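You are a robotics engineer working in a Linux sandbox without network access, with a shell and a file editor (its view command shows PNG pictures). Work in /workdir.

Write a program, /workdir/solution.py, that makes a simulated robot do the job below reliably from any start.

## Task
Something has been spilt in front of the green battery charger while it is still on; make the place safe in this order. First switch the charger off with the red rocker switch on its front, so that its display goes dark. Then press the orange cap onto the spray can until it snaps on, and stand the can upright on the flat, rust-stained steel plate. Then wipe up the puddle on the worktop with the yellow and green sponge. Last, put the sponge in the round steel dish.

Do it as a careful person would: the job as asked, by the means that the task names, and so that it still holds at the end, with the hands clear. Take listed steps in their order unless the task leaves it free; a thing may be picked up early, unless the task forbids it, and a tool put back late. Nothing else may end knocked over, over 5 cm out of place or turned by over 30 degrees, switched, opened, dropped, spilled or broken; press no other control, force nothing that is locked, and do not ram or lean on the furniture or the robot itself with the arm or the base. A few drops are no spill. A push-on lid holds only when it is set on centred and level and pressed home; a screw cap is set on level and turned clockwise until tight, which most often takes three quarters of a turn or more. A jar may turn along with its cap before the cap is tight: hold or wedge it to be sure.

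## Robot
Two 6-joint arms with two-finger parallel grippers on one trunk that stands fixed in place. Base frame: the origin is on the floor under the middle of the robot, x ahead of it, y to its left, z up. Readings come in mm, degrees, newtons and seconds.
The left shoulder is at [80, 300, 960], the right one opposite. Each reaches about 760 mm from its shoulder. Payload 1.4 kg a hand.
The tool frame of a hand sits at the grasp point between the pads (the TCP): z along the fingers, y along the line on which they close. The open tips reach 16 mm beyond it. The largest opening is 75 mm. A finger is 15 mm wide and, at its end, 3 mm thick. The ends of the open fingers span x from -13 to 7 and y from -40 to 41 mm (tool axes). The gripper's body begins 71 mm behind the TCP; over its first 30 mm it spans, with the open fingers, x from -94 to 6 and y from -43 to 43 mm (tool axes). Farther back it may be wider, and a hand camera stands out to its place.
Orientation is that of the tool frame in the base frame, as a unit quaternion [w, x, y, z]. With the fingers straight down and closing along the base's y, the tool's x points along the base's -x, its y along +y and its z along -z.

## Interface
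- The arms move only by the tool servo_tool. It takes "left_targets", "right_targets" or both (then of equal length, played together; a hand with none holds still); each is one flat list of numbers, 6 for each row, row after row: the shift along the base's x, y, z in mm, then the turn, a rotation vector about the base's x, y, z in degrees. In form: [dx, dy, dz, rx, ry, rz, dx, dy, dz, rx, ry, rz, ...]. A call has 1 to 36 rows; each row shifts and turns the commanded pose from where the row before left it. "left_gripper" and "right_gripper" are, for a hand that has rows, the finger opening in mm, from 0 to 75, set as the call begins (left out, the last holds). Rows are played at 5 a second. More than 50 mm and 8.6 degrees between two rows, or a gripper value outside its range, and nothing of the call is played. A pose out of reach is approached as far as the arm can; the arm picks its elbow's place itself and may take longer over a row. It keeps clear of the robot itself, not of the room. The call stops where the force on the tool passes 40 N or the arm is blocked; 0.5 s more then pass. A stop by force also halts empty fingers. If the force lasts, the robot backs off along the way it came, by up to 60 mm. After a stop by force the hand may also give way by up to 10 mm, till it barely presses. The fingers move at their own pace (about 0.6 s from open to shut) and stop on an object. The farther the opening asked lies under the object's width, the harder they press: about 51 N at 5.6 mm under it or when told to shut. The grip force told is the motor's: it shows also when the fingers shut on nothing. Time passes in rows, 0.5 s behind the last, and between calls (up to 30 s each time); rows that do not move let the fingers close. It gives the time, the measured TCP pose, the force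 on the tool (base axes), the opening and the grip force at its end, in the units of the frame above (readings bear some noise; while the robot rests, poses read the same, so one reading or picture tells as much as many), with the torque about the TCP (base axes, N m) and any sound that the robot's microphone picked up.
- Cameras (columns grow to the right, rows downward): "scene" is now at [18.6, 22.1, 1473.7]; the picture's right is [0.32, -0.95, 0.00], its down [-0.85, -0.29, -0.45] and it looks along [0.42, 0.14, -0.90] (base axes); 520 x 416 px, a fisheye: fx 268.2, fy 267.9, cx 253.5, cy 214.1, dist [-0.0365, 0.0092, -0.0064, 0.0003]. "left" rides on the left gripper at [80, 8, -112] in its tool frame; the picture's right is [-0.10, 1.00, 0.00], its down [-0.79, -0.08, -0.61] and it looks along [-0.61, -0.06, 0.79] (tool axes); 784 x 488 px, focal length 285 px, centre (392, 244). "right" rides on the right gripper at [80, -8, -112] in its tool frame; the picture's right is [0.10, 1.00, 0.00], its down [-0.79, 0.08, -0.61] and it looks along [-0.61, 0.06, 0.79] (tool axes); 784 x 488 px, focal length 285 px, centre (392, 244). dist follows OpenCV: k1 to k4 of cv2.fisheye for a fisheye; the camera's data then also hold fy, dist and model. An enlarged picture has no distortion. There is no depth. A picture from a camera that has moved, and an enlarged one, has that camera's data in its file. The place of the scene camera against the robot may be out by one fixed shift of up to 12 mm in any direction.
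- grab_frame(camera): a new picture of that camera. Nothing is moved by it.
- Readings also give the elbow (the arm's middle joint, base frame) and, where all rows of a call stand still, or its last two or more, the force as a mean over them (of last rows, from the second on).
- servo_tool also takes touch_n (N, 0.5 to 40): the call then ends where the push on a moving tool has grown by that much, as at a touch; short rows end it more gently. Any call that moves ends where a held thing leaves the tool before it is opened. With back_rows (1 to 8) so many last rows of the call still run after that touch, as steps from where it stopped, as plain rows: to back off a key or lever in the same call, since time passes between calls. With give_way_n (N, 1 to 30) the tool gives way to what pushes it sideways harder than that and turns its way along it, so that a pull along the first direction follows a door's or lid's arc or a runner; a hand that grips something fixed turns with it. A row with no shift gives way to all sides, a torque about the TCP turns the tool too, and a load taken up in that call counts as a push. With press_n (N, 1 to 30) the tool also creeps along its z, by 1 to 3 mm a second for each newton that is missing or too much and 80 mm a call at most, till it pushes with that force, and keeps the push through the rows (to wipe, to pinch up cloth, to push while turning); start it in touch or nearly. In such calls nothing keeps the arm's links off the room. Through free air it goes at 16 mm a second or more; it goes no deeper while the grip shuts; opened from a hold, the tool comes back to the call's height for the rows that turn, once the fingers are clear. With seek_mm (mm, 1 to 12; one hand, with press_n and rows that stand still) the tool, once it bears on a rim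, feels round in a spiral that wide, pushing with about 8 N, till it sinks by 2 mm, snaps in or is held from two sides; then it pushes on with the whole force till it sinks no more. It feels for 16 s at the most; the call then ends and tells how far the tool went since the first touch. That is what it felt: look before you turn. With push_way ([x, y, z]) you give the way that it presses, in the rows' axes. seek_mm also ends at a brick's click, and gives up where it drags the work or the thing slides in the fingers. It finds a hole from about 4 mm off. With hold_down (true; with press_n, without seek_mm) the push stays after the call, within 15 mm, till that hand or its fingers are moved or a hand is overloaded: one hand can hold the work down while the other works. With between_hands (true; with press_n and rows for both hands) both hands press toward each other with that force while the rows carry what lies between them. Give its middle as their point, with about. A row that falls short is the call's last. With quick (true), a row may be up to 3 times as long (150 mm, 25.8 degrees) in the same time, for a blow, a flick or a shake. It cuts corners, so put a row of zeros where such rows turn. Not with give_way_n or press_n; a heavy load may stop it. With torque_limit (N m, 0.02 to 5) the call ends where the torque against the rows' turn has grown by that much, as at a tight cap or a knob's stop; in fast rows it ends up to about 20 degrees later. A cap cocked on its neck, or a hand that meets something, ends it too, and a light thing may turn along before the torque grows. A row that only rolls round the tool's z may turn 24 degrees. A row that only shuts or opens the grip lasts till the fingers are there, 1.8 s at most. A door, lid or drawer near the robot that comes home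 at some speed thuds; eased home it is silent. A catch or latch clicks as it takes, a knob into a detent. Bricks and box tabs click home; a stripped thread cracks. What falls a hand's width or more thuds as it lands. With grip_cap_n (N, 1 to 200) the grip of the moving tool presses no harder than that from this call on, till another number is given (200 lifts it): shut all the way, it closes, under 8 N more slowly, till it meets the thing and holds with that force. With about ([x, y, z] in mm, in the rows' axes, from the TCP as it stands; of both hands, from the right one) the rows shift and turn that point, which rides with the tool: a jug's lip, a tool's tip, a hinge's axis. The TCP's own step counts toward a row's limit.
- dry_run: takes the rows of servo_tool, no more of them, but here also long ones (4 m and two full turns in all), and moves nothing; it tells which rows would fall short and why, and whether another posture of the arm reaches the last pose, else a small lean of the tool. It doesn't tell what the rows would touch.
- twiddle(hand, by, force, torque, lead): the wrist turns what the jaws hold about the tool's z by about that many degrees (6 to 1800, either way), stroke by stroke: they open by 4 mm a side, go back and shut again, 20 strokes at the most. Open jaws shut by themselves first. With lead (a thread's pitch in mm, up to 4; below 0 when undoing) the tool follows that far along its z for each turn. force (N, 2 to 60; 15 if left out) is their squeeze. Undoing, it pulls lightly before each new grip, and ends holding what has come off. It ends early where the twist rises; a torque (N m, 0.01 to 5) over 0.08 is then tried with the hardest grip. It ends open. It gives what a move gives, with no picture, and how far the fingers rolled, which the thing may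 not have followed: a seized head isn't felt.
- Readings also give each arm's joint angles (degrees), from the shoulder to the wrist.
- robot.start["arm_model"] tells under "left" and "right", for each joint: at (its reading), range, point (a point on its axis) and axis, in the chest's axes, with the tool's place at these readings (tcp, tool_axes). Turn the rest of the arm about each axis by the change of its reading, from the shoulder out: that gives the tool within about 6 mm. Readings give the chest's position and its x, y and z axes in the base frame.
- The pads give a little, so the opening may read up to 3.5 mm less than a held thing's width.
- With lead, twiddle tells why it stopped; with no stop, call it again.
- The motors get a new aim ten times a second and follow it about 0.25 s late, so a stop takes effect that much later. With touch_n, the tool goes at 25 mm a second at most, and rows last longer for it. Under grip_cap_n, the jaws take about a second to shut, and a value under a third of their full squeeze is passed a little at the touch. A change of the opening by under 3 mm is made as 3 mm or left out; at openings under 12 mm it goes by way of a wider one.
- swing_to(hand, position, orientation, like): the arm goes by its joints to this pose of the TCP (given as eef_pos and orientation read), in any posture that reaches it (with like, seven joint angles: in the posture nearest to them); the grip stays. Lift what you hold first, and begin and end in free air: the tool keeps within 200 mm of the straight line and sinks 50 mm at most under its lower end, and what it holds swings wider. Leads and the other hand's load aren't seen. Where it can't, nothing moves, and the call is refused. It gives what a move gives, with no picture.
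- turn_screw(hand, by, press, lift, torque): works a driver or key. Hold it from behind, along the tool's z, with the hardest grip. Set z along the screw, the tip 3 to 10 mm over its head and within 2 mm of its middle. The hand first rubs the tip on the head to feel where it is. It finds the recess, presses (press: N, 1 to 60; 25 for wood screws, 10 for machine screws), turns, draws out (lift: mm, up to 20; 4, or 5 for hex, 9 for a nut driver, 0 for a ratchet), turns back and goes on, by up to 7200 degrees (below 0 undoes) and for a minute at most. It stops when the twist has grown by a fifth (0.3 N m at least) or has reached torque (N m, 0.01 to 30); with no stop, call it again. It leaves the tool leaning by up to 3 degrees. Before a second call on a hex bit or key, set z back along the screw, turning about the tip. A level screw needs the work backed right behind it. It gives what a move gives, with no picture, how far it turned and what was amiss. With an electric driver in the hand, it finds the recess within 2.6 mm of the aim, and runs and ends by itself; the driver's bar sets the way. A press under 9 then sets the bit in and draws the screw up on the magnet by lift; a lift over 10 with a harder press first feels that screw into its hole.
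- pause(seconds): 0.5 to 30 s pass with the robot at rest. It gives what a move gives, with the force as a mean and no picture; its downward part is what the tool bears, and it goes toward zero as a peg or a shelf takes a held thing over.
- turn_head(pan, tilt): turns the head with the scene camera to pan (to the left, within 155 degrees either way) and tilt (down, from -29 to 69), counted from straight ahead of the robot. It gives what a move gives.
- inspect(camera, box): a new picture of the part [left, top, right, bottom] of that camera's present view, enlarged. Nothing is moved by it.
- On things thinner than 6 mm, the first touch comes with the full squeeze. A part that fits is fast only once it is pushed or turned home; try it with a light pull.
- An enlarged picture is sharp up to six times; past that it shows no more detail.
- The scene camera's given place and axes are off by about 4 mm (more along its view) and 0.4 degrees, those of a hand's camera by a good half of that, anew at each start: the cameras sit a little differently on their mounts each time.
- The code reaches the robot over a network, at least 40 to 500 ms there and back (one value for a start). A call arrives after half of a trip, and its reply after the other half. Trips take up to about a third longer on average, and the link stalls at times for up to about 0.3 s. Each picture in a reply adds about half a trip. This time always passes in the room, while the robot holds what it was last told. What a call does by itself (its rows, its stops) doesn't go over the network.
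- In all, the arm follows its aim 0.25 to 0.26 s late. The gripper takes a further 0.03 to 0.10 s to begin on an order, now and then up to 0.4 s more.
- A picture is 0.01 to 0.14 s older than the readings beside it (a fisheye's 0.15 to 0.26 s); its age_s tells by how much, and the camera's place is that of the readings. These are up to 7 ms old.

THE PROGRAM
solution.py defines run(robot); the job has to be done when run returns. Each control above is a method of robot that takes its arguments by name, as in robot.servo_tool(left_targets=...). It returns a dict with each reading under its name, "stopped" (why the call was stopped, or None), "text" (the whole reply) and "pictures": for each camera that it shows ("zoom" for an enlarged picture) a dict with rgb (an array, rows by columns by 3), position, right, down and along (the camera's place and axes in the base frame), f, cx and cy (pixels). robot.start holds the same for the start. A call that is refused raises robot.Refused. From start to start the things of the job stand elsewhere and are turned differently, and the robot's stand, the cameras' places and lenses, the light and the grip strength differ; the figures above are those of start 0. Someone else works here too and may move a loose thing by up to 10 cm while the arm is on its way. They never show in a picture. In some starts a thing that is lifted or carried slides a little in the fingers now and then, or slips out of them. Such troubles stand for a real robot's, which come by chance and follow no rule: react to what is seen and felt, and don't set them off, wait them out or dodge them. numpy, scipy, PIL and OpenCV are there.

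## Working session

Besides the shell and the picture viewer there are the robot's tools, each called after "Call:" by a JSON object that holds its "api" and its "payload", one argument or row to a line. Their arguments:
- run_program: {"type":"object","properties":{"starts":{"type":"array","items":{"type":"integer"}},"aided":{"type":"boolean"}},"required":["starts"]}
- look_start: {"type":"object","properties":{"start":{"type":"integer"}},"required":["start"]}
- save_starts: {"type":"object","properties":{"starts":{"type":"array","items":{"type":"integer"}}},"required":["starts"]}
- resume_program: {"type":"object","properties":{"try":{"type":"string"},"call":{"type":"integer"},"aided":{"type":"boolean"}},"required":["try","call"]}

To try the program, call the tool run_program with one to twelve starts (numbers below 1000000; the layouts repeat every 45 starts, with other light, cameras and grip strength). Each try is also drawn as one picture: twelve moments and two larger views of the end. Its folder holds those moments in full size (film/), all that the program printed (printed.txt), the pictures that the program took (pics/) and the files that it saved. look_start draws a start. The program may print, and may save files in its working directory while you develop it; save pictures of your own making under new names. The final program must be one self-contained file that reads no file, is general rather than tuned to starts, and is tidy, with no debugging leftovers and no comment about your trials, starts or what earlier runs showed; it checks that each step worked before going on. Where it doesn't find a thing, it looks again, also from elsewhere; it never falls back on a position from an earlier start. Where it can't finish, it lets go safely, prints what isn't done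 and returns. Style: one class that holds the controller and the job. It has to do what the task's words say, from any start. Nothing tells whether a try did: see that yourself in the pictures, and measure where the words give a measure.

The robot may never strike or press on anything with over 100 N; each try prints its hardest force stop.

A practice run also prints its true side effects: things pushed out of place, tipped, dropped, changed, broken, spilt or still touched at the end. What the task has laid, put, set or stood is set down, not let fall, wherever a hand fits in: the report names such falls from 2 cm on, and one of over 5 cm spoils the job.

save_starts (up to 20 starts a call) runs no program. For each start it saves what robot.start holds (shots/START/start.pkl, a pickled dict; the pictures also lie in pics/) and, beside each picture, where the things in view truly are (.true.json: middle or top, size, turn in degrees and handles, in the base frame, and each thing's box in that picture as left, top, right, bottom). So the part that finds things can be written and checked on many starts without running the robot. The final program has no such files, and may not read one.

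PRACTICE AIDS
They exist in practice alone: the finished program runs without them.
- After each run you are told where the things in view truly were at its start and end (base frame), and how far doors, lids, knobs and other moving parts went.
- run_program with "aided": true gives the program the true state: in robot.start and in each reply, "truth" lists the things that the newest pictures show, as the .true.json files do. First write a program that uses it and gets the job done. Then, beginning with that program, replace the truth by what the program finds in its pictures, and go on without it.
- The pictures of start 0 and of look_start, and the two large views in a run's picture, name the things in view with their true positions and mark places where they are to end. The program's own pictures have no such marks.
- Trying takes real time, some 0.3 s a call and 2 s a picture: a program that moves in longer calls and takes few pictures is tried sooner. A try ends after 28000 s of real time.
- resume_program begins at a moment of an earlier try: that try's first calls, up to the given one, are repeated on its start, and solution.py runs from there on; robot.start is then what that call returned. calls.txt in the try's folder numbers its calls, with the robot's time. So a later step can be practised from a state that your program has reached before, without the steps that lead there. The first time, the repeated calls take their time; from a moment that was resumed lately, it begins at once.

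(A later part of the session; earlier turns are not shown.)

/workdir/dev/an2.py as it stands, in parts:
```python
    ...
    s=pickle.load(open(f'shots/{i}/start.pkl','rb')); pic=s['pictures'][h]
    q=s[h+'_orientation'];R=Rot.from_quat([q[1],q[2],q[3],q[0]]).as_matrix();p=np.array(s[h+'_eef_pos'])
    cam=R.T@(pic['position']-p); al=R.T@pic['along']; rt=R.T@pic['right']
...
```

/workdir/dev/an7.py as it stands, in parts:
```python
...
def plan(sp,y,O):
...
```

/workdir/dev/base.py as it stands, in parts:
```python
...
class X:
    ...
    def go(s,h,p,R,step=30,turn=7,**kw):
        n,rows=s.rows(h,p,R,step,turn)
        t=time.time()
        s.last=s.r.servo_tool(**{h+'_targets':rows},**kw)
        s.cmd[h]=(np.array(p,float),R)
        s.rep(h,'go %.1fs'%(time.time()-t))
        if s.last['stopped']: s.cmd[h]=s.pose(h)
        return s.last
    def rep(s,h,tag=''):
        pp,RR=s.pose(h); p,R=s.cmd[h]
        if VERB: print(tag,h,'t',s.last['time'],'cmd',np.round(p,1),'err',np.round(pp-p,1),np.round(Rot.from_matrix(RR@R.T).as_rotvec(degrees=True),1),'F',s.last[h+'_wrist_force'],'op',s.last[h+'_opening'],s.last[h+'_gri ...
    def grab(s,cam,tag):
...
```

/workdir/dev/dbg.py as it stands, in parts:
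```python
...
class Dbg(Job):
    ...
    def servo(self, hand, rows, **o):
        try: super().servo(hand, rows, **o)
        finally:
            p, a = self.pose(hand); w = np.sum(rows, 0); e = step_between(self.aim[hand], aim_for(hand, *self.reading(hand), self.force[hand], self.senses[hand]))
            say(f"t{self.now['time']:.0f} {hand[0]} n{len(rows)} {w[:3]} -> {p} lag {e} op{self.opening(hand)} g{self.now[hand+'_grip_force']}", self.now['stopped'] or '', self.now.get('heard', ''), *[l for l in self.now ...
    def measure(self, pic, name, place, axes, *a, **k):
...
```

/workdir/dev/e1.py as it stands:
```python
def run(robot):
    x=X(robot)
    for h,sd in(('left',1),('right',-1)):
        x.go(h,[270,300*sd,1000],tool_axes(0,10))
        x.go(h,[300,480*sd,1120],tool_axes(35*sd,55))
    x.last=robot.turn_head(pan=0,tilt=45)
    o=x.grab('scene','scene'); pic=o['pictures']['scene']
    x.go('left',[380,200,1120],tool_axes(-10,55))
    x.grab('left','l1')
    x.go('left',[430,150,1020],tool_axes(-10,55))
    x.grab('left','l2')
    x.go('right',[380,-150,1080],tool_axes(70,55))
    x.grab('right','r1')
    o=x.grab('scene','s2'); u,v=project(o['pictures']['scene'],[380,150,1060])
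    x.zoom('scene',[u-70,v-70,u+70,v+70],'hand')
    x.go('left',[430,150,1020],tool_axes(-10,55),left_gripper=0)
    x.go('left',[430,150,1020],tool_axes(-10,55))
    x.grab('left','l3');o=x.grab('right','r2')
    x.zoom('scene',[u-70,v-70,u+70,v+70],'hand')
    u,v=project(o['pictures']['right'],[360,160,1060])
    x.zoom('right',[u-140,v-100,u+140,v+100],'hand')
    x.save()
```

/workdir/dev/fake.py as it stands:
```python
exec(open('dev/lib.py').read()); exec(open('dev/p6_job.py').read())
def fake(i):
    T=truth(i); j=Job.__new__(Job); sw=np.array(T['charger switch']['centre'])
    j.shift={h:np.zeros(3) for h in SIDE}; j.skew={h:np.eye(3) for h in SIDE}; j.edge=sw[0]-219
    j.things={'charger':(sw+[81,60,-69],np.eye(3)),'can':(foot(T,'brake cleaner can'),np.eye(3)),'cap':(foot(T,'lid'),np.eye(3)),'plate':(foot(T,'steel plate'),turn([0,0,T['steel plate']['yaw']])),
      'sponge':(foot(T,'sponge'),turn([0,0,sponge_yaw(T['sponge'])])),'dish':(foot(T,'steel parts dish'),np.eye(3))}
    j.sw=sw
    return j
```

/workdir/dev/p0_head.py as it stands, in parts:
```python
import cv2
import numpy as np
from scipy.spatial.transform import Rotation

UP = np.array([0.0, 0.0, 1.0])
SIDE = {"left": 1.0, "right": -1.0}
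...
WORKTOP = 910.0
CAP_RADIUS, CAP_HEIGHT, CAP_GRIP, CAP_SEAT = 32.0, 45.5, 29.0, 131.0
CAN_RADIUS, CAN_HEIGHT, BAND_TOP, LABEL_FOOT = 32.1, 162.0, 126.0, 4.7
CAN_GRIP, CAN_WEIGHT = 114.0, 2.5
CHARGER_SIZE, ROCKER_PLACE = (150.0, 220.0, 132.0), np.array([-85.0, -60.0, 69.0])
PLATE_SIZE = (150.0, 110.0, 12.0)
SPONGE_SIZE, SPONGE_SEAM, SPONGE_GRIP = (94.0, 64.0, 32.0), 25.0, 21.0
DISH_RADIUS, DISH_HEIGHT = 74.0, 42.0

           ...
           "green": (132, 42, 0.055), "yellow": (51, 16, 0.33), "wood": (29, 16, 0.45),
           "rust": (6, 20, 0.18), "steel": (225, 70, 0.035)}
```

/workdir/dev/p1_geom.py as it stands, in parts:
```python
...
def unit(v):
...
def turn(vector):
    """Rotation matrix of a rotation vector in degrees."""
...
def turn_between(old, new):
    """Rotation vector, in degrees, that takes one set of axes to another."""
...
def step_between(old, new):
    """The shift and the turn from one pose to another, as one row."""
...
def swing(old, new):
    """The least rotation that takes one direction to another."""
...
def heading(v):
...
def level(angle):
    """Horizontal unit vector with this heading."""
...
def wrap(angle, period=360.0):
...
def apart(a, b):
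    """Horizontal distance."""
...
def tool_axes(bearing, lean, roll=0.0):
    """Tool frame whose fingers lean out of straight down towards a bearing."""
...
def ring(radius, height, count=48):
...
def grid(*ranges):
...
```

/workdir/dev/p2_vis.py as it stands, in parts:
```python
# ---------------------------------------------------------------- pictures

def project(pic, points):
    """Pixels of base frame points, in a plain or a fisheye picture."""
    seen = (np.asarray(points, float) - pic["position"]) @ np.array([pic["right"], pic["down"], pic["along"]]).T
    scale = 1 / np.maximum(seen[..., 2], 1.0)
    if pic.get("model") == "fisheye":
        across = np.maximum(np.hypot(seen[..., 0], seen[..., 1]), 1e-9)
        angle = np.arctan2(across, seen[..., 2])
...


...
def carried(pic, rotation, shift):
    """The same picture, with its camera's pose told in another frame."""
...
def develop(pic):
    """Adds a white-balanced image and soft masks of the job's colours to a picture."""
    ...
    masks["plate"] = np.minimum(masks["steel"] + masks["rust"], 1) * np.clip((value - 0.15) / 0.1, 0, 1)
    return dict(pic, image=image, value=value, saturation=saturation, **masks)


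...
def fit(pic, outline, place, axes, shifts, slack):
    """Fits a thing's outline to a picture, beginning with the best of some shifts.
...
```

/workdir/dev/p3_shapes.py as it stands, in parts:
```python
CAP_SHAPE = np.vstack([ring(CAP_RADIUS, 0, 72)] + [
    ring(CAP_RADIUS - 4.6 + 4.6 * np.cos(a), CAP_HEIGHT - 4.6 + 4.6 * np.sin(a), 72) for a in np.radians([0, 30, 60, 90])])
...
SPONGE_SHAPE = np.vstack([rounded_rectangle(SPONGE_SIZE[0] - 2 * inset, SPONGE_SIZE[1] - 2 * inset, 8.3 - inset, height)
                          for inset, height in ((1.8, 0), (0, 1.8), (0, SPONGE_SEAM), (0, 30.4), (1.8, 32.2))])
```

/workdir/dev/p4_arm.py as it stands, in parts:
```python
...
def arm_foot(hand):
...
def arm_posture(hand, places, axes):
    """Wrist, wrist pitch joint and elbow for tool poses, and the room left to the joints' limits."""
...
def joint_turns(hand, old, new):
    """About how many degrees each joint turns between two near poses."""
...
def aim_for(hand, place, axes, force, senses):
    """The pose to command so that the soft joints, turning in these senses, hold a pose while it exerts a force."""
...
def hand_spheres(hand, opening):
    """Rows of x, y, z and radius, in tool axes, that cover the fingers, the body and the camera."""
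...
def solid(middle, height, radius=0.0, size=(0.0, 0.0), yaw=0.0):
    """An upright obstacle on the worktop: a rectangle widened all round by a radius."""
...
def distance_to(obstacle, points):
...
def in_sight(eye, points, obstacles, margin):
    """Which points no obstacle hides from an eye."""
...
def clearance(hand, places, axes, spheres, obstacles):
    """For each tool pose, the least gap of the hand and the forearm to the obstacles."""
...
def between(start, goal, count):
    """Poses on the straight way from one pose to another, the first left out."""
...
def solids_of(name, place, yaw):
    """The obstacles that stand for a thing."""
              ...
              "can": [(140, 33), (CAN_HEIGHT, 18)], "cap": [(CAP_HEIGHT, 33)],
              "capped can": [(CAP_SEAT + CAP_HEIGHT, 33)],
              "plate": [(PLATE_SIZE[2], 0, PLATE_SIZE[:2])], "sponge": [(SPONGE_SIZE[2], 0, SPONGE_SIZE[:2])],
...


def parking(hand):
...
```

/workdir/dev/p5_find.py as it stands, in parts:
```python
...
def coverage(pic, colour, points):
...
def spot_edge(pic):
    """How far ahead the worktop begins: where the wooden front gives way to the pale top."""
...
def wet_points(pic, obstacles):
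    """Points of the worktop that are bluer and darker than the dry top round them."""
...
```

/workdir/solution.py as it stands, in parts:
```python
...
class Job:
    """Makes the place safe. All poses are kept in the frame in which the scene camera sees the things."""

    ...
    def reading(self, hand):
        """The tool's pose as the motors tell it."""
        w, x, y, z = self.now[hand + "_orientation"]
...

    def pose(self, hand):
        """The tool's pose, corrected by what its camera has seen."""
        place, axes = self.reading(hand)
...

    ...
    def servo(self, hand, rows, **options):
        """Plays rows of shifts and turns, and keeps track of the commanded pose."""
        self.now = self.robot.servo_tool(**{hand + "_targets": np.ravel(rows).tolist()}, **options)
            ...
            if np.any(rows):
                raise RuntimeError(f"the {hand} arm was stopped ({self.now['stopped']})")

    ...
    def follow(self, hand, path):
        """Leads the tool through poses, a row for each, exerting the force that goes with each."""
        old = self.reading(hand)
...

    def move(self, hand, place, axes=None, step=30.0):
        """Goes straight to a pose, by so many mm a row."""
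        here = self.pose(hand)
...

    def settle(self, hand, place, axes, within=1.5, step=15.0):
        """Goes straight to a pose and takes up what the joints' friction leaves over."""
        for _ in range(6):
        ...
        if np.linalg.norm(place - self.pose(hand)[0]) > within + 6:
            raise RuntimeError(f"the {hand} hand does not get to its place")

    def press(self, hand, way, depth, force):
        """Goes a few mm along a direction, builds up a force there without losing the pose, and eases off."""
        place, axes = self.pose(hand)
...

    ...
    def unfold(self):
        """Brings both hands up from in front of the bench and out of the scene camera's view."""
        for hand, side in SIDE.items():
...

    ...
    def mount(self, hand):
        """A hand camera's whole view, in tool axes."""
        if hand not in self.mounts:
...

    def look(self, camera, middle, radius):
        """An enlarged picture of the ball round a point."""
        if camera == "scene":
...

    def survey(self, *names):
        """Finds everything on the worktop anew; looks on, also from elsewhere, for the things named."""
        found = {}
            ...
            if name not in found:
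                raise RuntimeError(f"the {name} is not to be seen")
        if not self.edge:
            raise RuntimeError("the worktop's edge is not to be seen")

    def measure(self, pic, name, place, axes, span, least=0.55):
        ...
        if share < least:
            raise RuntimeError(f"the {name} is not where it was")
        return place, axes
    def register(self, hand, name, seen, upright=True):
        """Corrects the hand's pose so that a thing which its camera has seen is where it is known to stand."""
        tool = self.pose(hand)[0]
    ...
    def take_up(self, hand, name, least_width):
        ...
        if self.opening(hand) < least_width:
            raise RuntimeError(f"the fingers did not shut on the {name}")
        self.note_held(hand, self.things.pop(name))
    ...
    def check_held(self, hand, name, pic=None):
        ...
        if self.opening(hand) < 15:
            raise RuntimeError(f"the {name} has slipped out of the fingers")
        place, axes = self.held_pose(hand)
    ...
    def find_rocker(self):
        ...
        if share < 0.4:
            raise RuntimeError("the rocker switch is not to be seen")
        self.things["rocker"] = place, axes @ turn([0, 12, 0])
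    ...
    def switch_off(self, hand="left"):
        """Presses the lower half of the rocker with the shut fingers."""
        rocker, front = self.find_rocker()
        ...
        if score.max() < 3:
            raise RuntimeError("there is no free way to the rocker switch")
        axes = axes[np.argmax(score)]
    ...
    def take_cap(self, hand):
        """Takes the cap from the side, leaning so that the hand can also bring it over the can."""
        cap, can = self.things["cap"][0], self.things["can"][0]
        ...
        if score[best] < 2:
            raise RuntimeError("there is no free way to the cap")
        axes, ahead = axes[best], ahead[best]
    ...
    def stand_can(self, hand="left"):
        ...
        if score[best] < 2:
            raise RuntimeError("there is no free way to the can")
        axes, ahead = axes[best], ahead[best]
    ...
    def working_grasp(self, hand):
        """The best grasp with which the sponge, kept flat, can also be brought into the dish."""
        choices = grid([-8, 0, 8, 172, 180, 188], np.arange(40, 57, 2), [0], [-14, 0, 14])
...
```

View /workdir/v/m1.png

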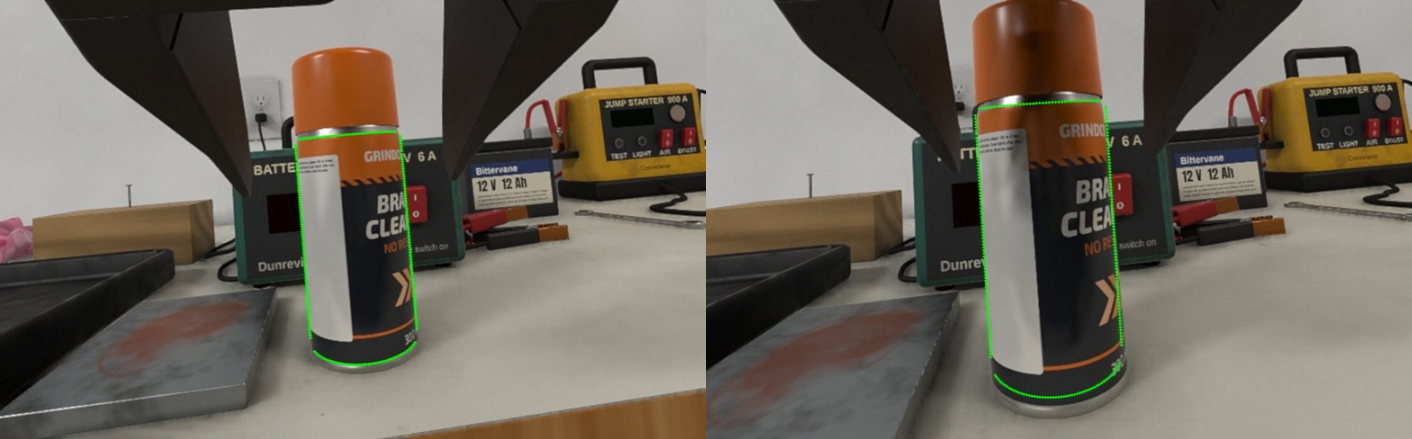

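```bash
cd /workdir; cp dev/p6_job.py dev/old_p6.py; python3 - <<'E'
import re
p='dev/p0_head.py'; s=open(p).read()
s=s.replace("CAN_GRIP, CAN_WEIGHT = 114.0, 2.5","CAN_GRIP, CAN_WEIGHT = 114.0, 1.4")
s=s.replace("DISH_RADIUS, DISH_HEIGHT = 74.0, 42.0","DISH_RADIUS, DISH_HEIGHT, DISH_FLOOR = 74.0, 42.0, 2.0")
s=s.replace('''"rust": (6, 20, 0.18), "steel": (225, 70, 0.035)}''','''"rust": (6, 20, 0.18), "steel": (225, 70, 0.035), "glow": (-10, 22, 0.15)}''')
open(p,'w').write(s)
p='dev/p2_vis.py'; s=open(p).read()
s=s.replace('''    return dict(pic, image=image,''','''    masks["glow"] *= np.clip((value - 0.45) / 0.1, 0, 1)
    return dict(pic, image=image,''')
open(p,'w').write(s)
p='dev/p3_shapes.py'; s=open(p).read()
s=s.rstrip('\n')+'''
CAN_SHAPE = np.vstack([ring(CAN_RADIUS, height, 72) for height in np.linspace(0, CAP_SEAT + CAP_HEIGHT, 5)])
DIGITS = ROCKER_PLACE + grid([9], np.arange(60, 132, 2), np.arange(-12, 13, 2))

'''
open(p,'w').write(s)
E
cat > dev/p6_job.py <<'E'

# ---------------------------------------------------------------- the controller and the job

OUTLINES = {"cap": cap_outline, "can": can_outline, "capped can": capped_can_outline, "rocker": rocker_outline,
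            "charger": charger_outline, "plate": plate_outline, "sponge": sponge_outline}
SPOTTERS = {"charger": spot_charger, "can": spot_can, "cap": spot_cap, "capped can": spot_capped_can,
            "plate": spot_plate, "sponge": spot_sponge, "dish": spot_dish}
LOADS = {"cap": CAP_SHAPE[::9], "capped can": CAN_SHAPE[::9], "sponge": SPONGE_SHAPE[::3]}
# The height of each thing's middle, and the radius of a ball that holds it.
BALLS = {"cap": (23, 42), "can": (85, 95), "capped can": (85, 95), "rocker": (0, 25), "charger": (66, 150),
         "plate": (6, 95), "sponge": (16, 60), "dish": (21, 80)}


class Job:
    """Makes the place safe. All poses are kept in the frame in which the scene camera sees the things."""

    def __init__(self, robot):
        self.robot, self.now = robot, robot.start
        self.things, self.edge, self.puddle = {}, None, None
        self.head_view, self.mounts = None, {}
        self.heard, self.snapped = "", False
        self.load, self.held = dict.fromkeys(SIDE), dict.fromkeys(SIDE)
        self.aim = {hand: self.reading(hand) for hand in SIDE}
        self.force = {hand: np.zeros(3) for hand in SIDE}
        self.senses = {hand: np.zeros(6) for hand in SIDE}
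        self.shift = {hand: np.zeros(3) for hand in SIDE}
        self.skew = {hand: np.eye(3) for hand in SIDE}

    # ------------------------------------------------------------ moving

    def reading(self, hand):
        """The tool's pose as the motors tell it."""
        w, x, y, z = self.now[hand + "_orientation"]
        return np.array(self.now[hand + "_eef_pos"], float), Rotation.from_quat([x, y, z, w]).as_matrix()

    def pose(self, hand):
        """The tool's pose, corrected by what its camera has seen."""
        place, axes = self.reading(hand)
        return place + self.shift[hand], self.skew[hand] @ axes

    def opening(self, hand):
        return self.now[hand + "_opening"]

    def servo(self, hand, rows, **options):
        """Plays rows of shifts and turns, and keeps track of the commanded pose."""
        self.now = self.robot.servo_tool(**{hand + "_targets": np.ravel(rows).tolist()}, **options)
        self.heard += str(self.now.get("heard", ""))
        for row in rows:
            self.aim[hand] = self.aim[hand][0] + row[:3], turn(row[3:]) @ self.aim[hand][1]
        if self.now["stopped"]:
            self.aim[hand], self.force[hand], self.senses[hand] = self.reading(hand), np.zeros(3), np.zeros(6)
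            if np.any(rows):
                raise RuntimeError(f"the {hand} arm was stopped ({self.now['stopped']})")

    def grip(self, hand, opening):
        self.servo(hand, np.zeros((5, 6)), **{hand + "_gripper": opening})

    def follow(self, hand, path):
        """Leads the tool through poses, a row for each, exerting the force that goes with each."""
        old = self.reading(hand)
        aims = [aim_for(hand, *old, self.force[hand], self.senses[hand])]
        for place, axes, force in path:
            new = place - self.shift[hand], self.skew[hand].T @ axes
            turns = joint_turns(hand, old, new)
            self.senses[hand] = np.where(np.abs(turns) > 0.12, np.sign(turns), self.senses[hand])
            aims.append(aim_for(hand, *new, force, self.senses[hand]))
            old = new
        if np.linalg.norm(self.aim[hand][0] - aims[0][0]) > 15:
            self.aim[hand] = aims[0]
        elif np.linalg.norm(path[-1][0] - self.pose(hand)[0]) > 28:
            aims[0] = self.aim[hand]
        rows = []
        for old, new in zip(aims, aims[1:]):
            row = step_between(old, new)
            count = int(max(np.linalg.norm(row[:3]) / 45, np.linalg.norm(row[3:]) / 8)) + 1
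            rows += [row / count] * count
        self.force[hand] = np.array(path[-1][2], float)
        for first in range(0, len(rows), 36):
            self.servo(hand, rows[first:first + 36])

    def move(self, hand, place, axes=None, step=30.0):
        """Goes straight to a pose, by so many mm a row."""
        here = self.pose(hand)
        goal = place, here[1] if axes is None else axes
        way = step_between(here, goal)
        count = int(max(np.linalg.norm(way[:3]), 4.2 * np.linalg.norm(way[3:])) / step) + 1
        self.follow(hand, [(*pose, self.force[hand]) for pose in zip(*between(here, goal, count))])

    def settle(self, hand, place, axes, within=1.8, step=15.0):
        """Goes straight to a pose and takes up what the joints' friction leaves over."""
        for _ in range(6):
            miss = step_between(self.pose(hand), (place, axes))
            if np.linalg.norm(miss[:3]) < within and np.linalg.norm(miss[3:]) < 0.6 * within:
                return
            self.move(hand, place, axes, step)
        if np.linalg.norm(place - self.pose(hand)[0]) > within + 6:
            raise RuntimeError(f"the {hand} hand does not get to its place")

    def press(self, hand, way, depth, force):
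        """Goes a few mm along a direction, builds up a force there without losing the pose, and eases off."""
        place, axes = self.pose(hand)
        path = [(place + d * way, axes, self.force[hand]) for d in np.linspace(0, depth, int(depth / 4) + 2)[1:]]
        shares = np.r_[np.arange(1, 13) / 12, 1, 1, 1, np.arange(8)[::-1] / 8]
        starts = np.where(np.arange(len(shares)) < 12, 1 - shares, 0)[:, None] * self.force[hand]
        self.heard = ""
        self.follow(hand, path + [(place + depth * way, axes, f) for f in starts + shares[:, None] * force * way])

    def obstacles(self, *left_out):
        found = {"worktop": [solid([self.edge + 500, 0], 0, size=(1000, 3000))]}
        for name, (place, axes) in self.things.items():
            found[name] = solids_of(name, place, heading(axes[:, 0]))
        return [obstacle for name in found if name not in left_out for obstacle in found[name]]

    def spheres(self, hand):
        """Spheres in tool axes that cover the hand and what it holds."""
        spheres = hand_spheres(hand, self.opening(hand))
        if not self.load[hand]:
            return spheres
        points = self.held[hand][0] + LOADS[self.load[hand]] @ self.held[hand][1].T
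        return np.vstack([spheres, np.c_[points, np.zeros(len(points))]])

    def room(self, hand, places, axes):
        return arm_posture(hand, places - self.shift[hand], axes)[3]

    def radial(self, hand, place):
        return heading(place - self.shift[hand] - arm_foot(hand))

    def travel(self, hand, place, axes, step=30.0):
        """Goes to a pose by the way that keeps the hand and its load best clear of everything."""
        start, obstacles, spheres = self.pose(hand), self.obstacles(), self.spheres(hand)
        ways = [[start, (place, axes)]]
        for rise, back in grid([0, 30, 60, 100, 150, 200], [0] if self.load[hand] else [0, 50, 110]):
            top = max(start[0][2], place[2], min(start[0][2], place[2]) + rise)
            ways.append([start] + [(np.r_[p[:2], top] - back * unit(a[:, 2] * [1, 1, 0]), a)
                                   for p, a in (start, (place, axes))] + [(place, axes)])

        def cost(way):
            total = 0.0
            for first, second in zip(way, way[1:]):
                length = np.linalg.norm(second[0] - first[0]) + 2 * np.linalg.norm(turn_between(first[1], second[1]))
                places, frames = between(first, second, int(length / 15) + 1)
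                tight = np.maximum(30 - clearance(hand, places, frames, spheres, obstacles), 0)
                short = np.maximum(5 - self.room(hand, places, frames), 0)
                total += length * (1 + np.mean((tight / 10) ** 4 + short ** 2))
            return total

        for stop in min(ways, key=cost)[1:]:
            here = self.pose(hand)
            if np.linalg.norm(stop[0] - here[0]) > 8 or np.linalg.norm(turn_between(here[1], stop[1])) > 3:
                self.move(hand, *stop, step)
        self.settle(hand, place, axes, 6)

    def unfold(self):
        """Brings both hands up from in front of the bench and out of the scene camera's view."""
        for hand, side in SIDE.items():
            self.move(hand, np.array([250, 300 * side, 1000]), tool_axes(0, 10))
            self.move(hand, *parking(hand))

    def park(self, hand):
        """Takes the hand out of the scene camera's view, keeping what it holds upright."""
        (place, axes), here = parking(hand), self.pose(hand)
        if self.load[hand]:
            axes = turn([0, 0, heading(axes[:, 1]) - heading(here[1][:, 1])]) @ here[1]
        if apart(place, here[0]) > 40:
            self.travel(hand, place, axes)

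    # ------------------------------------------------------------ seeing

    def turn_head(self, pan, tilt):
        self.now = self.robot.turn_head(pan=pan, tilt=tilt)
        self.head_view = self.robot.grab_frame(camera="scene")["pictures"]["scene"]

    def mount(self, hand):
        """A hand camera's whole view, in tool axes."""
        if hand not in self.mounts:
            place, axes = self.reading(hand)
            pic = self.robot.grab_frame(camera=hand)["pictures"][hand]
            self.mounts[hand] = carried(pic, axes.T, -axes.T @ place)
        return self.mounts[hand]

    def look(self, camera, middle, radius):
        """An enlarged picture of the ball round a point."""
        if camera == "scene":
            view = self.head_view
        else:
            place, axes = self.pose(camera)
            view = carried(self.mount(camera), axes, place)
        way = unit(middle - view["position"])
        across = unit(np.cross(view["down"], way))
        rim = project(view, middle + ring(radius, 0) @ np.array([across, np.cross(way, across), way]))
        size = np.array(view["rgb"].shape[1::-1])
        low = np.clip(rim.min(0), 0, size - 40)
        box = [int(v) for v in (*low, *np.clip(rim.max(0), low + 40, size))]
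        pic = self.robot.inspect(camera=camera, box=box)["pictures"]["zoom"]
        if camera != "scene":
            pic = carried(pic, self.skew[camera], place - self.skew[camera] @ self.reading(camera)[0])
        return develop(pic)

    def survey(self, *names):
        """Finds everything on the worktop anew; looks on, also from elsewhere, for the things named."""
        found = {}
        for pan, tilt in ((0, 45), (20, 35), (-20, 35)):
            self.turn_head(pan, tilt)
            for aside in (0, 340, -340):
                pic = self.look("scene", np.array([620, aside, WORKTOP + 40]), 260)
                self.edge = self.edge or spot_edge(pic)
                for name, spot in SPOTTERS.items():
                    seen = spot(pic)
                    if seen and (name not in found or seen[2] > found[name][2]):
                        found[name] = seen
            if self.edge and all(name in found for name in names):
                break
        self.things = {name: seen[:2] for name, seen in found.items()}
        for name in names:
            if name not in found:
                raise RuntimeError(f"the {name} is not to be seen")
        if not self.edge:
            raise RuntimeError("the worktop's edge is not to be seen")

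    def measure(self, pic, name, place, axes, span, tilt, least=0.55):
        """The pose of a thing in a hand camera's picture, within about span mm and tilt degrees of a guess."""
        steps = np.linspace(-span, span, min(int(span), 36) + 1)
        depths = steps[::9] if span > 20 else [0]
        way = unit(place + BALLS[name][0] * axes[:, 2] - pic["position"])
        across = unit(np.cross(pic["down"], way))
        shifts = grid(steps, steps, depths) @ np.array([across, np.cross(way, across), way])
        place, axes, share = fit(pic, OUTLINES[name], place, axes, shifts, (20, 20, 20, tilt, tilt, 3))
        if share < least:
            raise RuntimeError(f"the {name} is not where it was")
        return place, axes

    def register(self, hand, name, seen):
        """Corrects the hand's pose so that a thing which its camera has seen is where it is known to stand."""
        tool = self.pose(hand)[0]
        fix = np.eye(3) if name == "rocker" else swing(seen[1][:, 2], UP)
        self.skew[hand] = fix @ self.skew[hand]
        self.shift[hand] = self.shift[hand] + self.things[name][0] - tool - fix @ (seen[0] - tool)
        self.things[name] = self.things[name][0], fix @ seen[1] if name == "sponge" else self.things[name][1]

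    def sight(self, hand, name, span):
        place, axes = self.things[name]
        pic = self.look(hand, place + BALLS[name][0] * UP, BALLS[name][1] + span)
        self.register(hand, name, self.measure(pic, name, place, axes, span, 3 if span > 20 else 1))

    # ------------------------------------------------------------ holding

    def gripping(self, hand):
        return self.opening(hand) > 15 and self.now[hand + "_grip_force"] > 2.5

    def take_up(self, hand, name, opening):
        """Shuts the fingers on a thing."""
        self.grip(hand, opening)
        if not self.gripping(hand):
            raise RuntimeError(f"the fingers did not shut on the {name}")
        self.load[hand] = name
        self.note_held(hand, self.things.pop(name))

    def note_held(self, hand, pose):
        place, axes = self.pose(hand)
        self.held[hand] = axes.T @ (pose[0] - place), axes.T @ pose[1]

    def held_pose(self, hand):
        place, axes = self.pose(hand)
        return place + axes @ self.held[hand][0], axes @ self.held[hand][1]

    def check_held(self, hand, pic=None):
        """Makes sure that the load is still there, and measures how it lies in the fingers where that shows."""
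        name, (place, axes) = self.load[hand], self.held_pose(hand)
        if not self.gripping(hand):
            raise RuntimeError(f"the {name} has slipped out of the fingers")
        if name != "sponge":
            pic = pic or self.look(hand, place + BALLS[name][0] * axes[:, 2], BALLS[name][1] + 14)
            with contextlib.suppress(RuntimeError):
                self.note_held(hand, self.measure(pic, name, place, axes, 14, 3))

    def pose_for_held(self, hand, foot, yaw=0.0):
        """The tool's pose with which its load stands upright at a place, turned by so many degrees."""
        (place, axes), held = self.pose(hand), self.held_pose(hand)
        fix = turn([0, 0, yaw]) @ swing(held[1][:, 2], UP)
        return foot + fix @ (place - held[0]), fix @ axes

    def place_held(self, hand, foot, within, yaw=0.0):
        self.settle(hand, *self.pose_for_held(hand, foot, yaw), within, 12)

    def turn_outward(self, hand, place):
        """The turn about the vertical that makes the fingers point away from the shoulder at a place."""
        return wrap(self.radial(hand, place) + 90 - heading(self.pose(hand)[1][:, 1]))

    def set_down(self, hand, foot):
        """Lowers the load until it bears on what is under it, lets it go and draws the hand away."""
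        self.place_held(hand, foot + 5 * UP, 3)
        self.press(hand, -UP, 5, 2.5 if self.load[hand] == "capped can" else 1)
        self.release(hand)

    def release(self, hand):
        name, pose = self.load[hand], self.held_pose(hand)
        self.grip(hand, 75)
        self.load[hand], self.things[name] = None, pose
        place, axes = self.pose(hand)
        away = 50 * UP if name == "sponge" else -95 * unit(axes[:, 2] * [1, 1, 0])
        self.move(hand, place + away, step=12)

    def free_spots(self, near, radius, *left_out):
        """Dry places on the worktop with so much room round them, the nearest to a point first."""
        spots = grid(self.edge + np.arange(radius + 10, 240, 15), near[1] + np.arange(-150, 151, 15), [WORKTOP])
        gaps = [distance_to(obstacle, spots) for obstacle in self.obstacles("worktop", *left_out)]
        if self.puddle is not None:
            gaps.append(np.linalg.norm(spots[:, None] - self.puddle[::10], axis=2).min(1))
        spots = spots[np.min(gaps, 0) > radius]
        return spots[np.argsort(np.linalg.norm((spots - near)[:, :2], axis=1))]

    # ------------------------------------------------------------ the charger

    def find_rocker(self):
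        place, axes = self.things["charger"]
        place = place + axes @ ROCKER_PLACE
        steps = np.arange(-20, 21, 2.0)
        place, _, share = fit(self.look("scene", place, 70), rocker_outline, place, axes @ turn([0, 12, 0]),
                              grid([0], steps, steps) @ axes.T, (0.01, 20, 20, 0.01, 0.01, 0.01))
        if share < 0.4:
            raise RuntimeError("the rocker switch is not to be seen")
        self.things["rocker"] = place, axes @ turn([0, 12, 0])
        return place, axes

    def press_rocker(self, hand):
        """Presses the lower half of the rocker with the shut fingers."""
        rocker, front = self.find_rocker()
        inward, spot = front[:, 0], rocker + front @ [-2, 0, -9]
        choices = grid(np.arange(-20, 51, 5), np.arange(50, 86, 5), np.arange(-100, 101, 20))
        axes = front @ np.array([tool_axes(*choice) for choice in choices])
        fingers = axes[..., 2]
        stations = [spot + 4 * inward - 16 * fingers, spot - 10 * inward - 30 * fingers, spot - 76 * fingers]
        spheres, obstacles = hand_spheres(hand, 0), self.obstacles("charger")
        gap = np.min([clearance(hand, places, axes, spheres, obstacles) for places in stations], 0)
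        room = self.room(hand, stations[0], axes)
        score = np.minimum(np.minimum(gap, room), 30) - 0.02 * np.abs(choices[:, 2]) - 1000 * (fingers @ inward < 0.6)
        if score.max() < 3:
            raise RuntimeError("there is no free way to the rocker switch")
        axes = axes[np.argmax(score)]
        touching = spot - 16 * axes[:, 2]
        self.grip(hand, 0)
        self.travel(hand, touching - 120 * axes[:, 2], axes)
        self.sight(hand, "rocker", 36)
        self.settle(hand, touching - 60 * axes[:, 2], axes, 3)
        self.sight(hand, "rocker", 12)
        self.settle(hand, touching - 14 * inward, axes)
        self.press(hand, inward, 19, 10)
        self.move(hand, touching - 20 * inward, axes)
        self.move(hand, touching - 100 * axes[:, 2], axes)

    def display_glow(self, hand):
        """How much of the display glows, seen from far to the left, where the can hides the least of it."""
        self.travel(hand, np.array([290.0, 570.0, 1100.0]), tool_axes(-10, 55))
        self.grip(hand, 75)
        place, axes = self.things["charger"]
        pic = self.look(hand, place + BALLS["charger"][0] * UP, 230)
        seen = self.measure(pic, "charger", place, axes, 70, 3, 0.25)
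        free = in_sight(pic["position"], place + DIGITS @ axes.T, self.obstacles("charger"), 8)
        if free.mean() < 0.2:
            raise RuntimeError("the display is hidden")
        return coverage(pic, "glow", seen[0] + DIGITS[free] @ seen[1].T)

    def switch_off(self, hand="left"):
        self.survey("charger", "can", "cap")
        self.press_rocker(hand)
        if self.display_glow(hand) > 0.04:
            raise RuntimeError("the display is still lit")
        self.park(hand)

    # ------------------------------------------------------------ the can

    def take_cap(self, hand):
        """Takes the cap from the side, leaning so that the hand can also bring it over the can."""
        cap, can = self.things["cap"][0], self.things["can"][0]
        choices = grid(np.arange(-40, 61, 5), np.arange(44, 70, 2))
        axes = np.array([tool_axes(*choice) for choice in choices])
        hold, ahead = cap + CAP_GRIP * UP, unit(axes[..., 2] * [1, 1, 0])
        spheres = hand_spheres(hand, 75)
        gap = np.min([clearance(hand, hold - back * ahead, axes, spheres, self.obstacles("cap", "worktop"))
                      for back in (0, 25, 50)], 0)
        ground = np.min([clearance(hand, hold - back * ahead, axes, spheres, self.obstacles(*self.things))
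                         for back in (0, 50)], 0)
        over_can = np.array([tool_axes(self.radial(hand, can), lean) for lean in choices[:, 1]])
        room = np.minimum(self.room(hand, hold, axes), self.room(hand, can + (CAN_HEIGHT + 12 + CAP_GRIP) * UP, over_can))
        score = np.min([gap, 2 * ground, room], 0).clip(None, 25) - 0.01 * np.abs(choices[:, 0] - self.radial(hand, cap))
        best = np.argmax(score)
        if score[best] < 2:
            raise RuntimeError("there is no free way to the cap")
        axes, ahead = axes[best], ahead[best]
        self.grip(hand, 75)
        self.travel(hand, hold - 90 * ahead + 35 * UP, axes)
        self.sight(hand, "cap", 36)
        self.settle(hand, hold - 48 * ahead + 6 * UP, axes, 2.5)
        self.sight(hand, "cap", 12)
        self.settle(hand, hold, axes, step=10)
        self.sight(hand, "cap", 8)
        self.settle(hand, hold, axes)
        self.take_up(hand, "cap", 0)
        self.move(hand, hold + 25 * UP, step=10)
        self.check_held(hand)
        self.move(hand, hold + (CAN_HEIGHT + 16) * UP, step=20)

    def align_cap(self, hand, span):
        """Measures the held cap and the can in one picture; gives the height of the cap's rim on the can."""
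        can = self.things["can"]
        pic = self.look(hand, can[0] + 125 * UP, 95 + span)
        self.check_held(hand, pic)
        self.register(hand, "can", self.measure(pic, "can", *can, span, 3 if span > 20 else 1))
        return self.held_pose(hand)[0][2] - can[0][2]

    def snap_cap(self, hand):
        """Sets the held cap on the can, centred and level, and presses it until it snaps."""
        can = self.things["can"][0]
        before = can + (CAN_HEIGHT + 16) * UP - 45 * level(self.radial(hand, can))
        self.place_held(hand, before, 4, self.turn_outward(hand, can))
        self.align_cap(hand, 36)
        for height in (CAN_HEIGHT + 8, CAP_SEAT + 15):
            self.place_held(hand, can + height * UP, 2)
            self.align_cap(hand, 10)
        for force in (18, 22, 25):
            self.place_held(hand, can + (CAP_SEAT + 8) * UP, 1.4)
            self.align_cap(hand, 6)
            self.place_held(hand, can + (CAP_SEAT + 7) * UP, 1.4)
            self.press(hand, -UP, 5, force)
            if "snap" in self.heard:
                break
            self.place_held(hand, can + (CAP_SEAT + 15) * UP, 3)
            self.align_cap(hand, 10)
        else:
            raise RuntimeError("the cap does not snap on")
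        self.snapped = True
        self.release(hand)

    def cap_can(self, hand="left"):
        if not self.load[hand] and not self.snapped:
            self.survey("can", "cap")
            self.take_cap(hand)
        elif not self.snapped:
            self.survey("can")
            can = self.things["can"][0]
            before = can + (CAN_HEIGHT + 16) * UP - 45 * level(self.radial(hand, can))
            self.travel(hand, *self.pose_for_held(hand, before, self.turn_outward(hand, can)))
        if not self.snapped:
            self.snap_cap(hand)
            self.park(hand)
        self.survey("capped can")

    def take_can(self, hand):
        """Takes the capped can round its body, leaning so that the hand can also bring it over the plate."""
        can, plate = self.things["capped can"][0], self.things["plate"][0] + PLATE_SIZE[2] * UP
        choices = grid(np.arange(-30, 41, 5), np.arange(56, 71, 2))
        axes = np.array([tool_axes(*choice) for choice in choices])
        hold, ahead = can + CAN_GRIP * UP, unit(axes[..., 2] * [1, 1, 0])
        gap = np.min([clearance(hand, hold - back * ahead, axes, hand_spheres(hand, 75), self.obstacles("capped can"))
                      for back in (0, 50)], 0)
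        onward = np.array([tool_axes(self.radial(hand, plate), lean) for lean in choices[:, 1]])
        room = np.minimum(self.room(hand, hold + 50 * UP, axes), self.room(hand, plate + (CAN_GRIP + 50) * UP, onward))
        score = np.minimum(gap, room).clip(None, 25) - 0.02 * np.abs(choices - [self.radial(hand, can), 56]) @ [1, 5]
        best = np.argmax(score)
        if score[best] < 2:
            raise RuntimeError("there is no free way to the can")
        axes, ahead = axes[best], ahead[best]
        self.grip(hand, 75)
        self.travel(hand, hold - 100 * ahead, axes)
        self.sight(hand, "capped can", 36)
        self.settle(hand, hold - 52 * ahead, axes, 2.5)
        self.sight(hand, "capped can", 10)
        self.settle(hand, hold, axes, step=10)
        self.take_up(hand, "capped can", 0)
        place = self.pose(hand)[0]
        self.follow(hand, [(place, axes, share * CAN_WEIGHT * UP) for share in (0.5, 1)])
        self.settle(hand, place + 30 * UP, axes, 4, 6)

    def stand_can(self, hand="left"):
        if self.load[hand]:
            self.survey("plate")
        else:
            self.survey("capped can", "plate")
            self.take_can(hand)
        plate = self.things["plate"]
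        top = plate[0] + PLATE_SIZE[2] * UP
        self.check_held(hand)
        if apart(self.pose(hand)[0], top) > 260:
            self.travel(hand, *self.pose_for_held(hand, top + 18 * UP, self.turn_outward(hand, top)))
        self.place_held(hand, top + 18 * UP, 4, self.turn_outward(hand, top))
        self.check_held(hand)
        self.set_down(hand, top)
        self.park(hand)
        self.survey("capped can")
        self.things["plate"] = plate
        if apart(self.things["capped can"][0], top) > 40:
            raise RuntimeError("the can is not on the plate")

    # ------------------------------------------------------------ the sponge

    def sponge_grasps(self, hand, sponge, choices):
        """Tool poses across a sponge's width, for rows of yaw, lean, side tilt and offset, and their merit."""
        place, angle = sponge[0], heading(sponge[1][:, 0])
        yaw, lean, tilt, offset = choices.T
        frames = (turn(np.outer(yaw + angle, UP)) @ turn(np.outer(tilt, [1, 0, 0]))
                  @ turn(np.outer(-lean, [0, 1, 0])) @ tool_axes(0, 0))
        spheres, obstacles = hand_spheres(hand, 75), self.obstacles("sponge", "worktop")
        lowest = np.min((spheres[:, :3] @ frames.swapaxes(1, 2))[..., 2] - spheres[:, 3], 1)
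        height = np.maximum(9 - lowest, SPONGE_GRIP)
        places = place + np.outer(offset, level(angle)) + np.outer(height, UP)
        merit = np.min([clearance(hand, places, frames, spheres, obstacles), self.room(hand, places, frames),
                        self.room(hand, places + 45 * UP, frames) + 8], 0).clip(None, 25)
        return places, frames, merit - np.abs(np.c_[tilt, wrap(yaw, 180), offset, height - SPONGE_GRIP]) @ [0.35, 0.25, 0.1, 2]

    def working_grasp(self, hand, sponge):
        """The best grasp with which the sponge, kept flat, can also be brought into the dish."""
        choices = grid([-8, 0, 8, 172, 180, 188], np.arange(40, 57, 2), [0], [-14, 0, 14])
        places, frames, merit = self.sponge_grasps(hand, sponge, choices)
        dish = self.things["dish"][0]
        onward = turn(np.outer(self.radial(hand, dish) - np.array([heading(f[:, 2]) for f in frames]), UP))
        over = dish + (onward @ (places - sponge[0])[..., None])[..., 0] + (DISH_HEIGHT + 12) * UP
        merit = np.minimum(merit, self.room(hand, over, onward @ frames))
        return choices[np.argmax(merit)], merit.max()

    def plan_turn(self, hand):
        """A grasp, a place and a turn with which the sponge can be laid so that the hand can work with it."""
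        sponge = self.things["sponge"]
        choices = grid(np.add.outer([0, 180], [-14, -7, 0, 7, 14]).ravel(), np.arange(-30, 55, 6),
                       [-15, -10, -5, 0, 5, 10, 15], [-18, 0, 18])
        merit = self.sponge_grasps(hand, sponge, choices)[2]
        choices = choices[np.argsort(-merit)[:60]]
        merit, plans = np.sort(merit)[::-1][:60], []
        for spot in self.free_spots(sponge[0], 62, "sponge")[:60:4]:
            for yaw in range(-90, 91, 15):
                laid = spot, turn([0, 0, yaw]) @ sponge[1]
                both = np.minimum(merit, self.sponge_grasps(hand, laid, choices)[2] + 3)
                worth = both.max() + min(self.working_grasp(hand, laid)[1], 20) - 0.03 * (apart(spot, sponge[0]) + abs(yaw))
                plans.append((worth, both.max(), choices[np.argmax(both)], spot, yaw))
        if not plans or max(plans, key=lambda plan: plan[0])[1] < -8:
            raise RuntimeError("there is no free way to the sponge")
        return max(plans, key=lambda plan: plan[0])[2:]

    def grasp_sponge(self, hand, choice):
        def grasp():
            return [part[0] for part in self.sponge_grasps(hand, self.things["sponge"], choice[None])[:2]]

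        place, axes = grasp()
        self.grip(hand, 75)
        self.travel(hand, place - 45 * unit(axes[:, 2] * [1, 1, 0]) * axes[2, 0] ** 2 + 60 * UP, axes)
        self.sight(hand, "sponge", 36)
        place, axes = grasp()
        self.settle(hand, place - 10 * axes[:, 2] + 26 * UP, axes, 2.5)
        self.sight(hand, "sponge", 10)
        self.settle(hand, *grasp(), 2, 8)
        self.take_up(hand, "sponge", 40)
        self.move(hand, self.pose(hand)[0] + 20 * UP, step=10)
        self.check_held(hand)

    def take_sponge(self, hand):
        """Takes the sponge to work with it, after laying it better if the hand cannot take it so as it lies."""
        choice, merit = self.working_grasp(hand, self.things["sponge"])
        if merit < 10:
            choice, spot, yaw = self.plan_turn(hand)
            self.grasp_sponge(hand, choice)
            self.place_held(hand, spot + 15 * UP, 4, yaw)
            self.set_down(hand, spot)
            self.park(hand)
            self.survey("sponge", "dish")
            choice, merit = self.working_grasp(hand, self.things["sponge"])
            if merit < 5:
                raise RuntimeError("the sponge lies badly for the hand")
        self.grasp_sponge(hand, choice)

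    def find_wet(self):
        """The wet points of the worktop: the puddle, or what is left of it."""
        near = np.array([self.edge + 130, 0, WORKTOP]) if self.puddle is None else self.puddle.mean(0)
        pic = self.look("scene", near, 260 if self.puddle is None else 130)
        patches = [patch for patch in wet_points(pic, self.obstacles("worktop")) if 15 < patch.mean(0)[0] - self.edge < 260]
        if self.puddle is None:
            if not patches or len(patches[0]) < 150:
                raise RuntimeError("the puddle is not to be seen")
            near = patches[0].mean(0)
        patches = [patch for patch in patches if apart(patch.mean(0), near) < 100]
        return np.vstack(patches) if patches else None

    def scrub(self, hand, wet):
        """Rubs the sponge to and fro over some points, lane by lane, with a light push."""
        middle = (wet.min(0) + wet.max(0)) / 2
        out, push = level(self.radial(hand, middle)), 4.0
        side = np.cross(UP, out)
        lane, stroke = np.abs((wet - middle) @ np.c_[out, side]).max(0) + [-15, 40]
        place, axes = self.pose_for_held(hand, middle, self.turn_outward(hand, middle))
        spheres, obstacles, stations = self.spheres(hand), self.obstacles("worktop"), []
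        for offset in np.linspace(-max(lane, 12), max(lane, 12), max(int(lane / 20) + 2, 3)):
            line = place + offset * out + np.outer(np.arange(-stroke, stroke + 5, 10), side)
            line = line[clearance(hand, line, np.array([axes] * len(line)), spheres, obstacles) > 8]
            stations += [*line, *line[-2::-1]]
        if len(stations) < 3:
            raise RuntimeError("there is no room to wipe")
        self.travel(hand, stations[0] + 25 * UP, axes, 20)
        self.check_held(hand)
        drags = 0.6 * push * uniform_filter1d(unit(np.diff(stations, axis=0, prepend=stations[:1])), 3, axis=0)
        path = [(stations[0] + rise * UP, axes, np.zeros(3)) for rise in (15, 10, 5, 0)]
        path += [(stations[0], axes, -share * push * UP) for share in (0.33, 0.66)]
        path += [(station, axes, drag - push * UP) for station, drag in zip(stations, drags)]
        path += [(stations[-1], axes, share * path[-1][2]) for share in (0.66, 0.33, 0)]
        self.follow(hand, path + [(stations[-1] + rise * UP, axes, np.zeros(3)) for rise in (10, 20, 30)])
        self.check_held(hand)
        self.travel(hand, place - (stroke + 70) * side - 20 * out + 60 * UP, axes, 20)

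    def wipe(self, hand="right"):
        self.survey("dish", *[] if self.load[hand] else ["sponge"])
        if self.puddle is None:
            self.puddle = self.find_wet()
        if not self.load[hand]:
            self.take_sponge(hand)
        wet = self.puddle
        for _ in range(3):
            self.scrub(hand, wet)
            wet = self.find_wet()
            if wet is None:
                return
        raise RuntimeError("the worktop is still wet")

    def stow_sponge(self, hand="right"):
        if not self.load[hand]:
            self.survey("sponge", "dish")
            self.take_sponge(hand)
        dish = self.things["dish"][0]
        self.travel(hand, *self.pose_for_held(hand, dish + (DISH_HEIGHT + 16) * UP, self.turn_outward(hand, dish)), 20)
        self.check_held(hand)
        self.set_down(hand, dish + DISH_FLOOR * UP)
        self.park(hand)
        self.survey("sponge", "dish")
        if apart(self.things["sponge"][0], self.things["dish"][0]) > 30:
            raise RuntimeError("the sponge is not in the dish")

    # ------------------------------------------------------------ the whole job

    def regroup(self):
        """After a mishap: notes what the hands still hold and takes them out of the way."""
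        for hand in SIDE:
            if self.load[hand] and not self.gripping(hand):
                self.load[hand] = None
            if not self.load[hand]:
                self.force[hand] = np.zeros(3)
                self.grip(hand, 75)
            self.park(hand)
            self.shift[hand], self.skew[hand] = np.zeros(3), np.eye(3)

    def let_go(self):
        """Sets down what the hands hold on a free part of the worktop."""
        for hand in SIDE:
            if self.load[hand]:
                self.survey()
                for spot in self.free_spots(np.array([self.edge + 90, 150 * SIDE[hand], WORKTOP]), 65)[:1]:
                    self.travel(hand, *self.pose_for_held(hand, spot + 25 * UP, self.turn_outward(hand, spot)))
                    self.set_down(hand, spot)
                    self.park(hand)

    def attempt(self, action):
        """Runs an action and tells whether it went through."""
        try:
            action()
        except (RuntimeError, self.robot.Refused) as trouble:
            print(f"Trouble: {trouble}.")
            return False
        return True

    def run(self):
        steps = {"switch the charger off": self.switch_off, "press the cap onto the can": self.cap_can,
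                 "stand the can on the plate": self.stand_can, "wipe up the puddle": self.wipe,
                 "put the sponge in the dish": self.stow_sponge}
        self.attempt(self.unfold)
        for words, step in list(steps.items()):
            for _ in range(5):
                if self.attempt(step):
                    del steps[words]
                    break
                self.attempt(self.regroup)
            else:
                self.attempt(self.let_go)
                print("Not done: " + "; ".join(steps) + ".")
                return
        print("The job is done.")


def run(robot):
    Job(robot).run()
E
sed -i 's/^import cv2$/import contextlib\n\nimport cv2/; s/^from scipy.spatial.transform import Rotation/from scipy.ndimage import uniform_filter1d\nfrom scipy.spatial.transform import Rotation/' dev/p0_head.py
cat > dev/an11.py <<'E'
exec(open('dev/fake.py').read())
import time
for i in range(45):
    j=fake(i); j.puddle=j.sw*[1,1,0]+[-88,-258,910]+ring(35,0,200); j.things['capped can']=j.things['plate']; del j.things['can'],j.things['cap']
    c,m=j.working_grasp('right',j.things['sponge'])
    if m<10:
        t=time.time()
        try:
            c,spot,yaw=j.plan_turn('right'); s=j.things['sponge']; laid=spot,turn([0,0,yaw])@s[1]
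            print(i,c,(spot-s[0])[:2],yaw,'m',j.sponge_grasps('right',s,c[None])[2],j.sponge_grasps('right',laid,c[None])[2],j.working_grasp('right',laid),f'{time.time()-t:.1f}s')
        except RuntimeError as e: print(i,e)
E
python3 dev/an11.py
```

```text
3 [166.  48.   0. -18.] [ 26. -60.] -30 m [15.] [16.6] (array([180.,  52.,   0.,   0.]), np.float64(22.90070485907239)) 1.9s
4 [-14.  48.   0.   0.] [3. 0.] -15 m [18.4] [18.4] (array([ 0., 52.,  0.,  0.]), np.float64(22.900704859072384)) 2.1s
6 [166. -12.  10.   0.] [-37.   0.] 15 m [-1.7] [-0.2] (array([188.,  52.,   0.,   0.]), np.float64(20.90070485907239)) 2.0s
11 [166.  36. -10.   0.] [-9. 15.] -15 m [-5.9] [-0.5] (array([172.,  52.,   0.,   0.]), np.float64(19.938437403069365)) 2.1s
18 [-14. -12.  10.   0.] [-67.  15.] 30 m [-3.7] [-1.5] (array([ 0., 52.,  0.,  0.]), np.float64(22.900704859072384)) 2.1s
22 [194.  54.   5.   0.] [-5.  0.] 15 m [11.5] [11.5] (array([188.,  52.,   0.,   0.]), np.float64(20.900704859072384)) 2.1s
27 [194.  54.   5.  18.] [-3.  0.] 30 m [8.7] [9.7] (array([180.,  52.,   0.,  14.]), np.float64(21.500704859072385)) 2.1s
33 [180.   6.   5. -18.] [-13.   0.] -15 m [8.1] [9.] (array([-8., 52.,  0.,  0.]), np.float64(20.900704859072384)) 2.1s
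35 [-14.  30. -10.   0.] [28.  0.] -45 m [-1.2] [-1.2] (array([-8., 50.,  0., 14.]), np.float64(18.85885106897807)) 2.2s
41 [-14.  54.  -5.   0.] [1. 0.] -15 m [11.5] [11.5] (array([-8., 52.,  0.,  0.]), np.float64(20.900704859072384)) 2.2s
```

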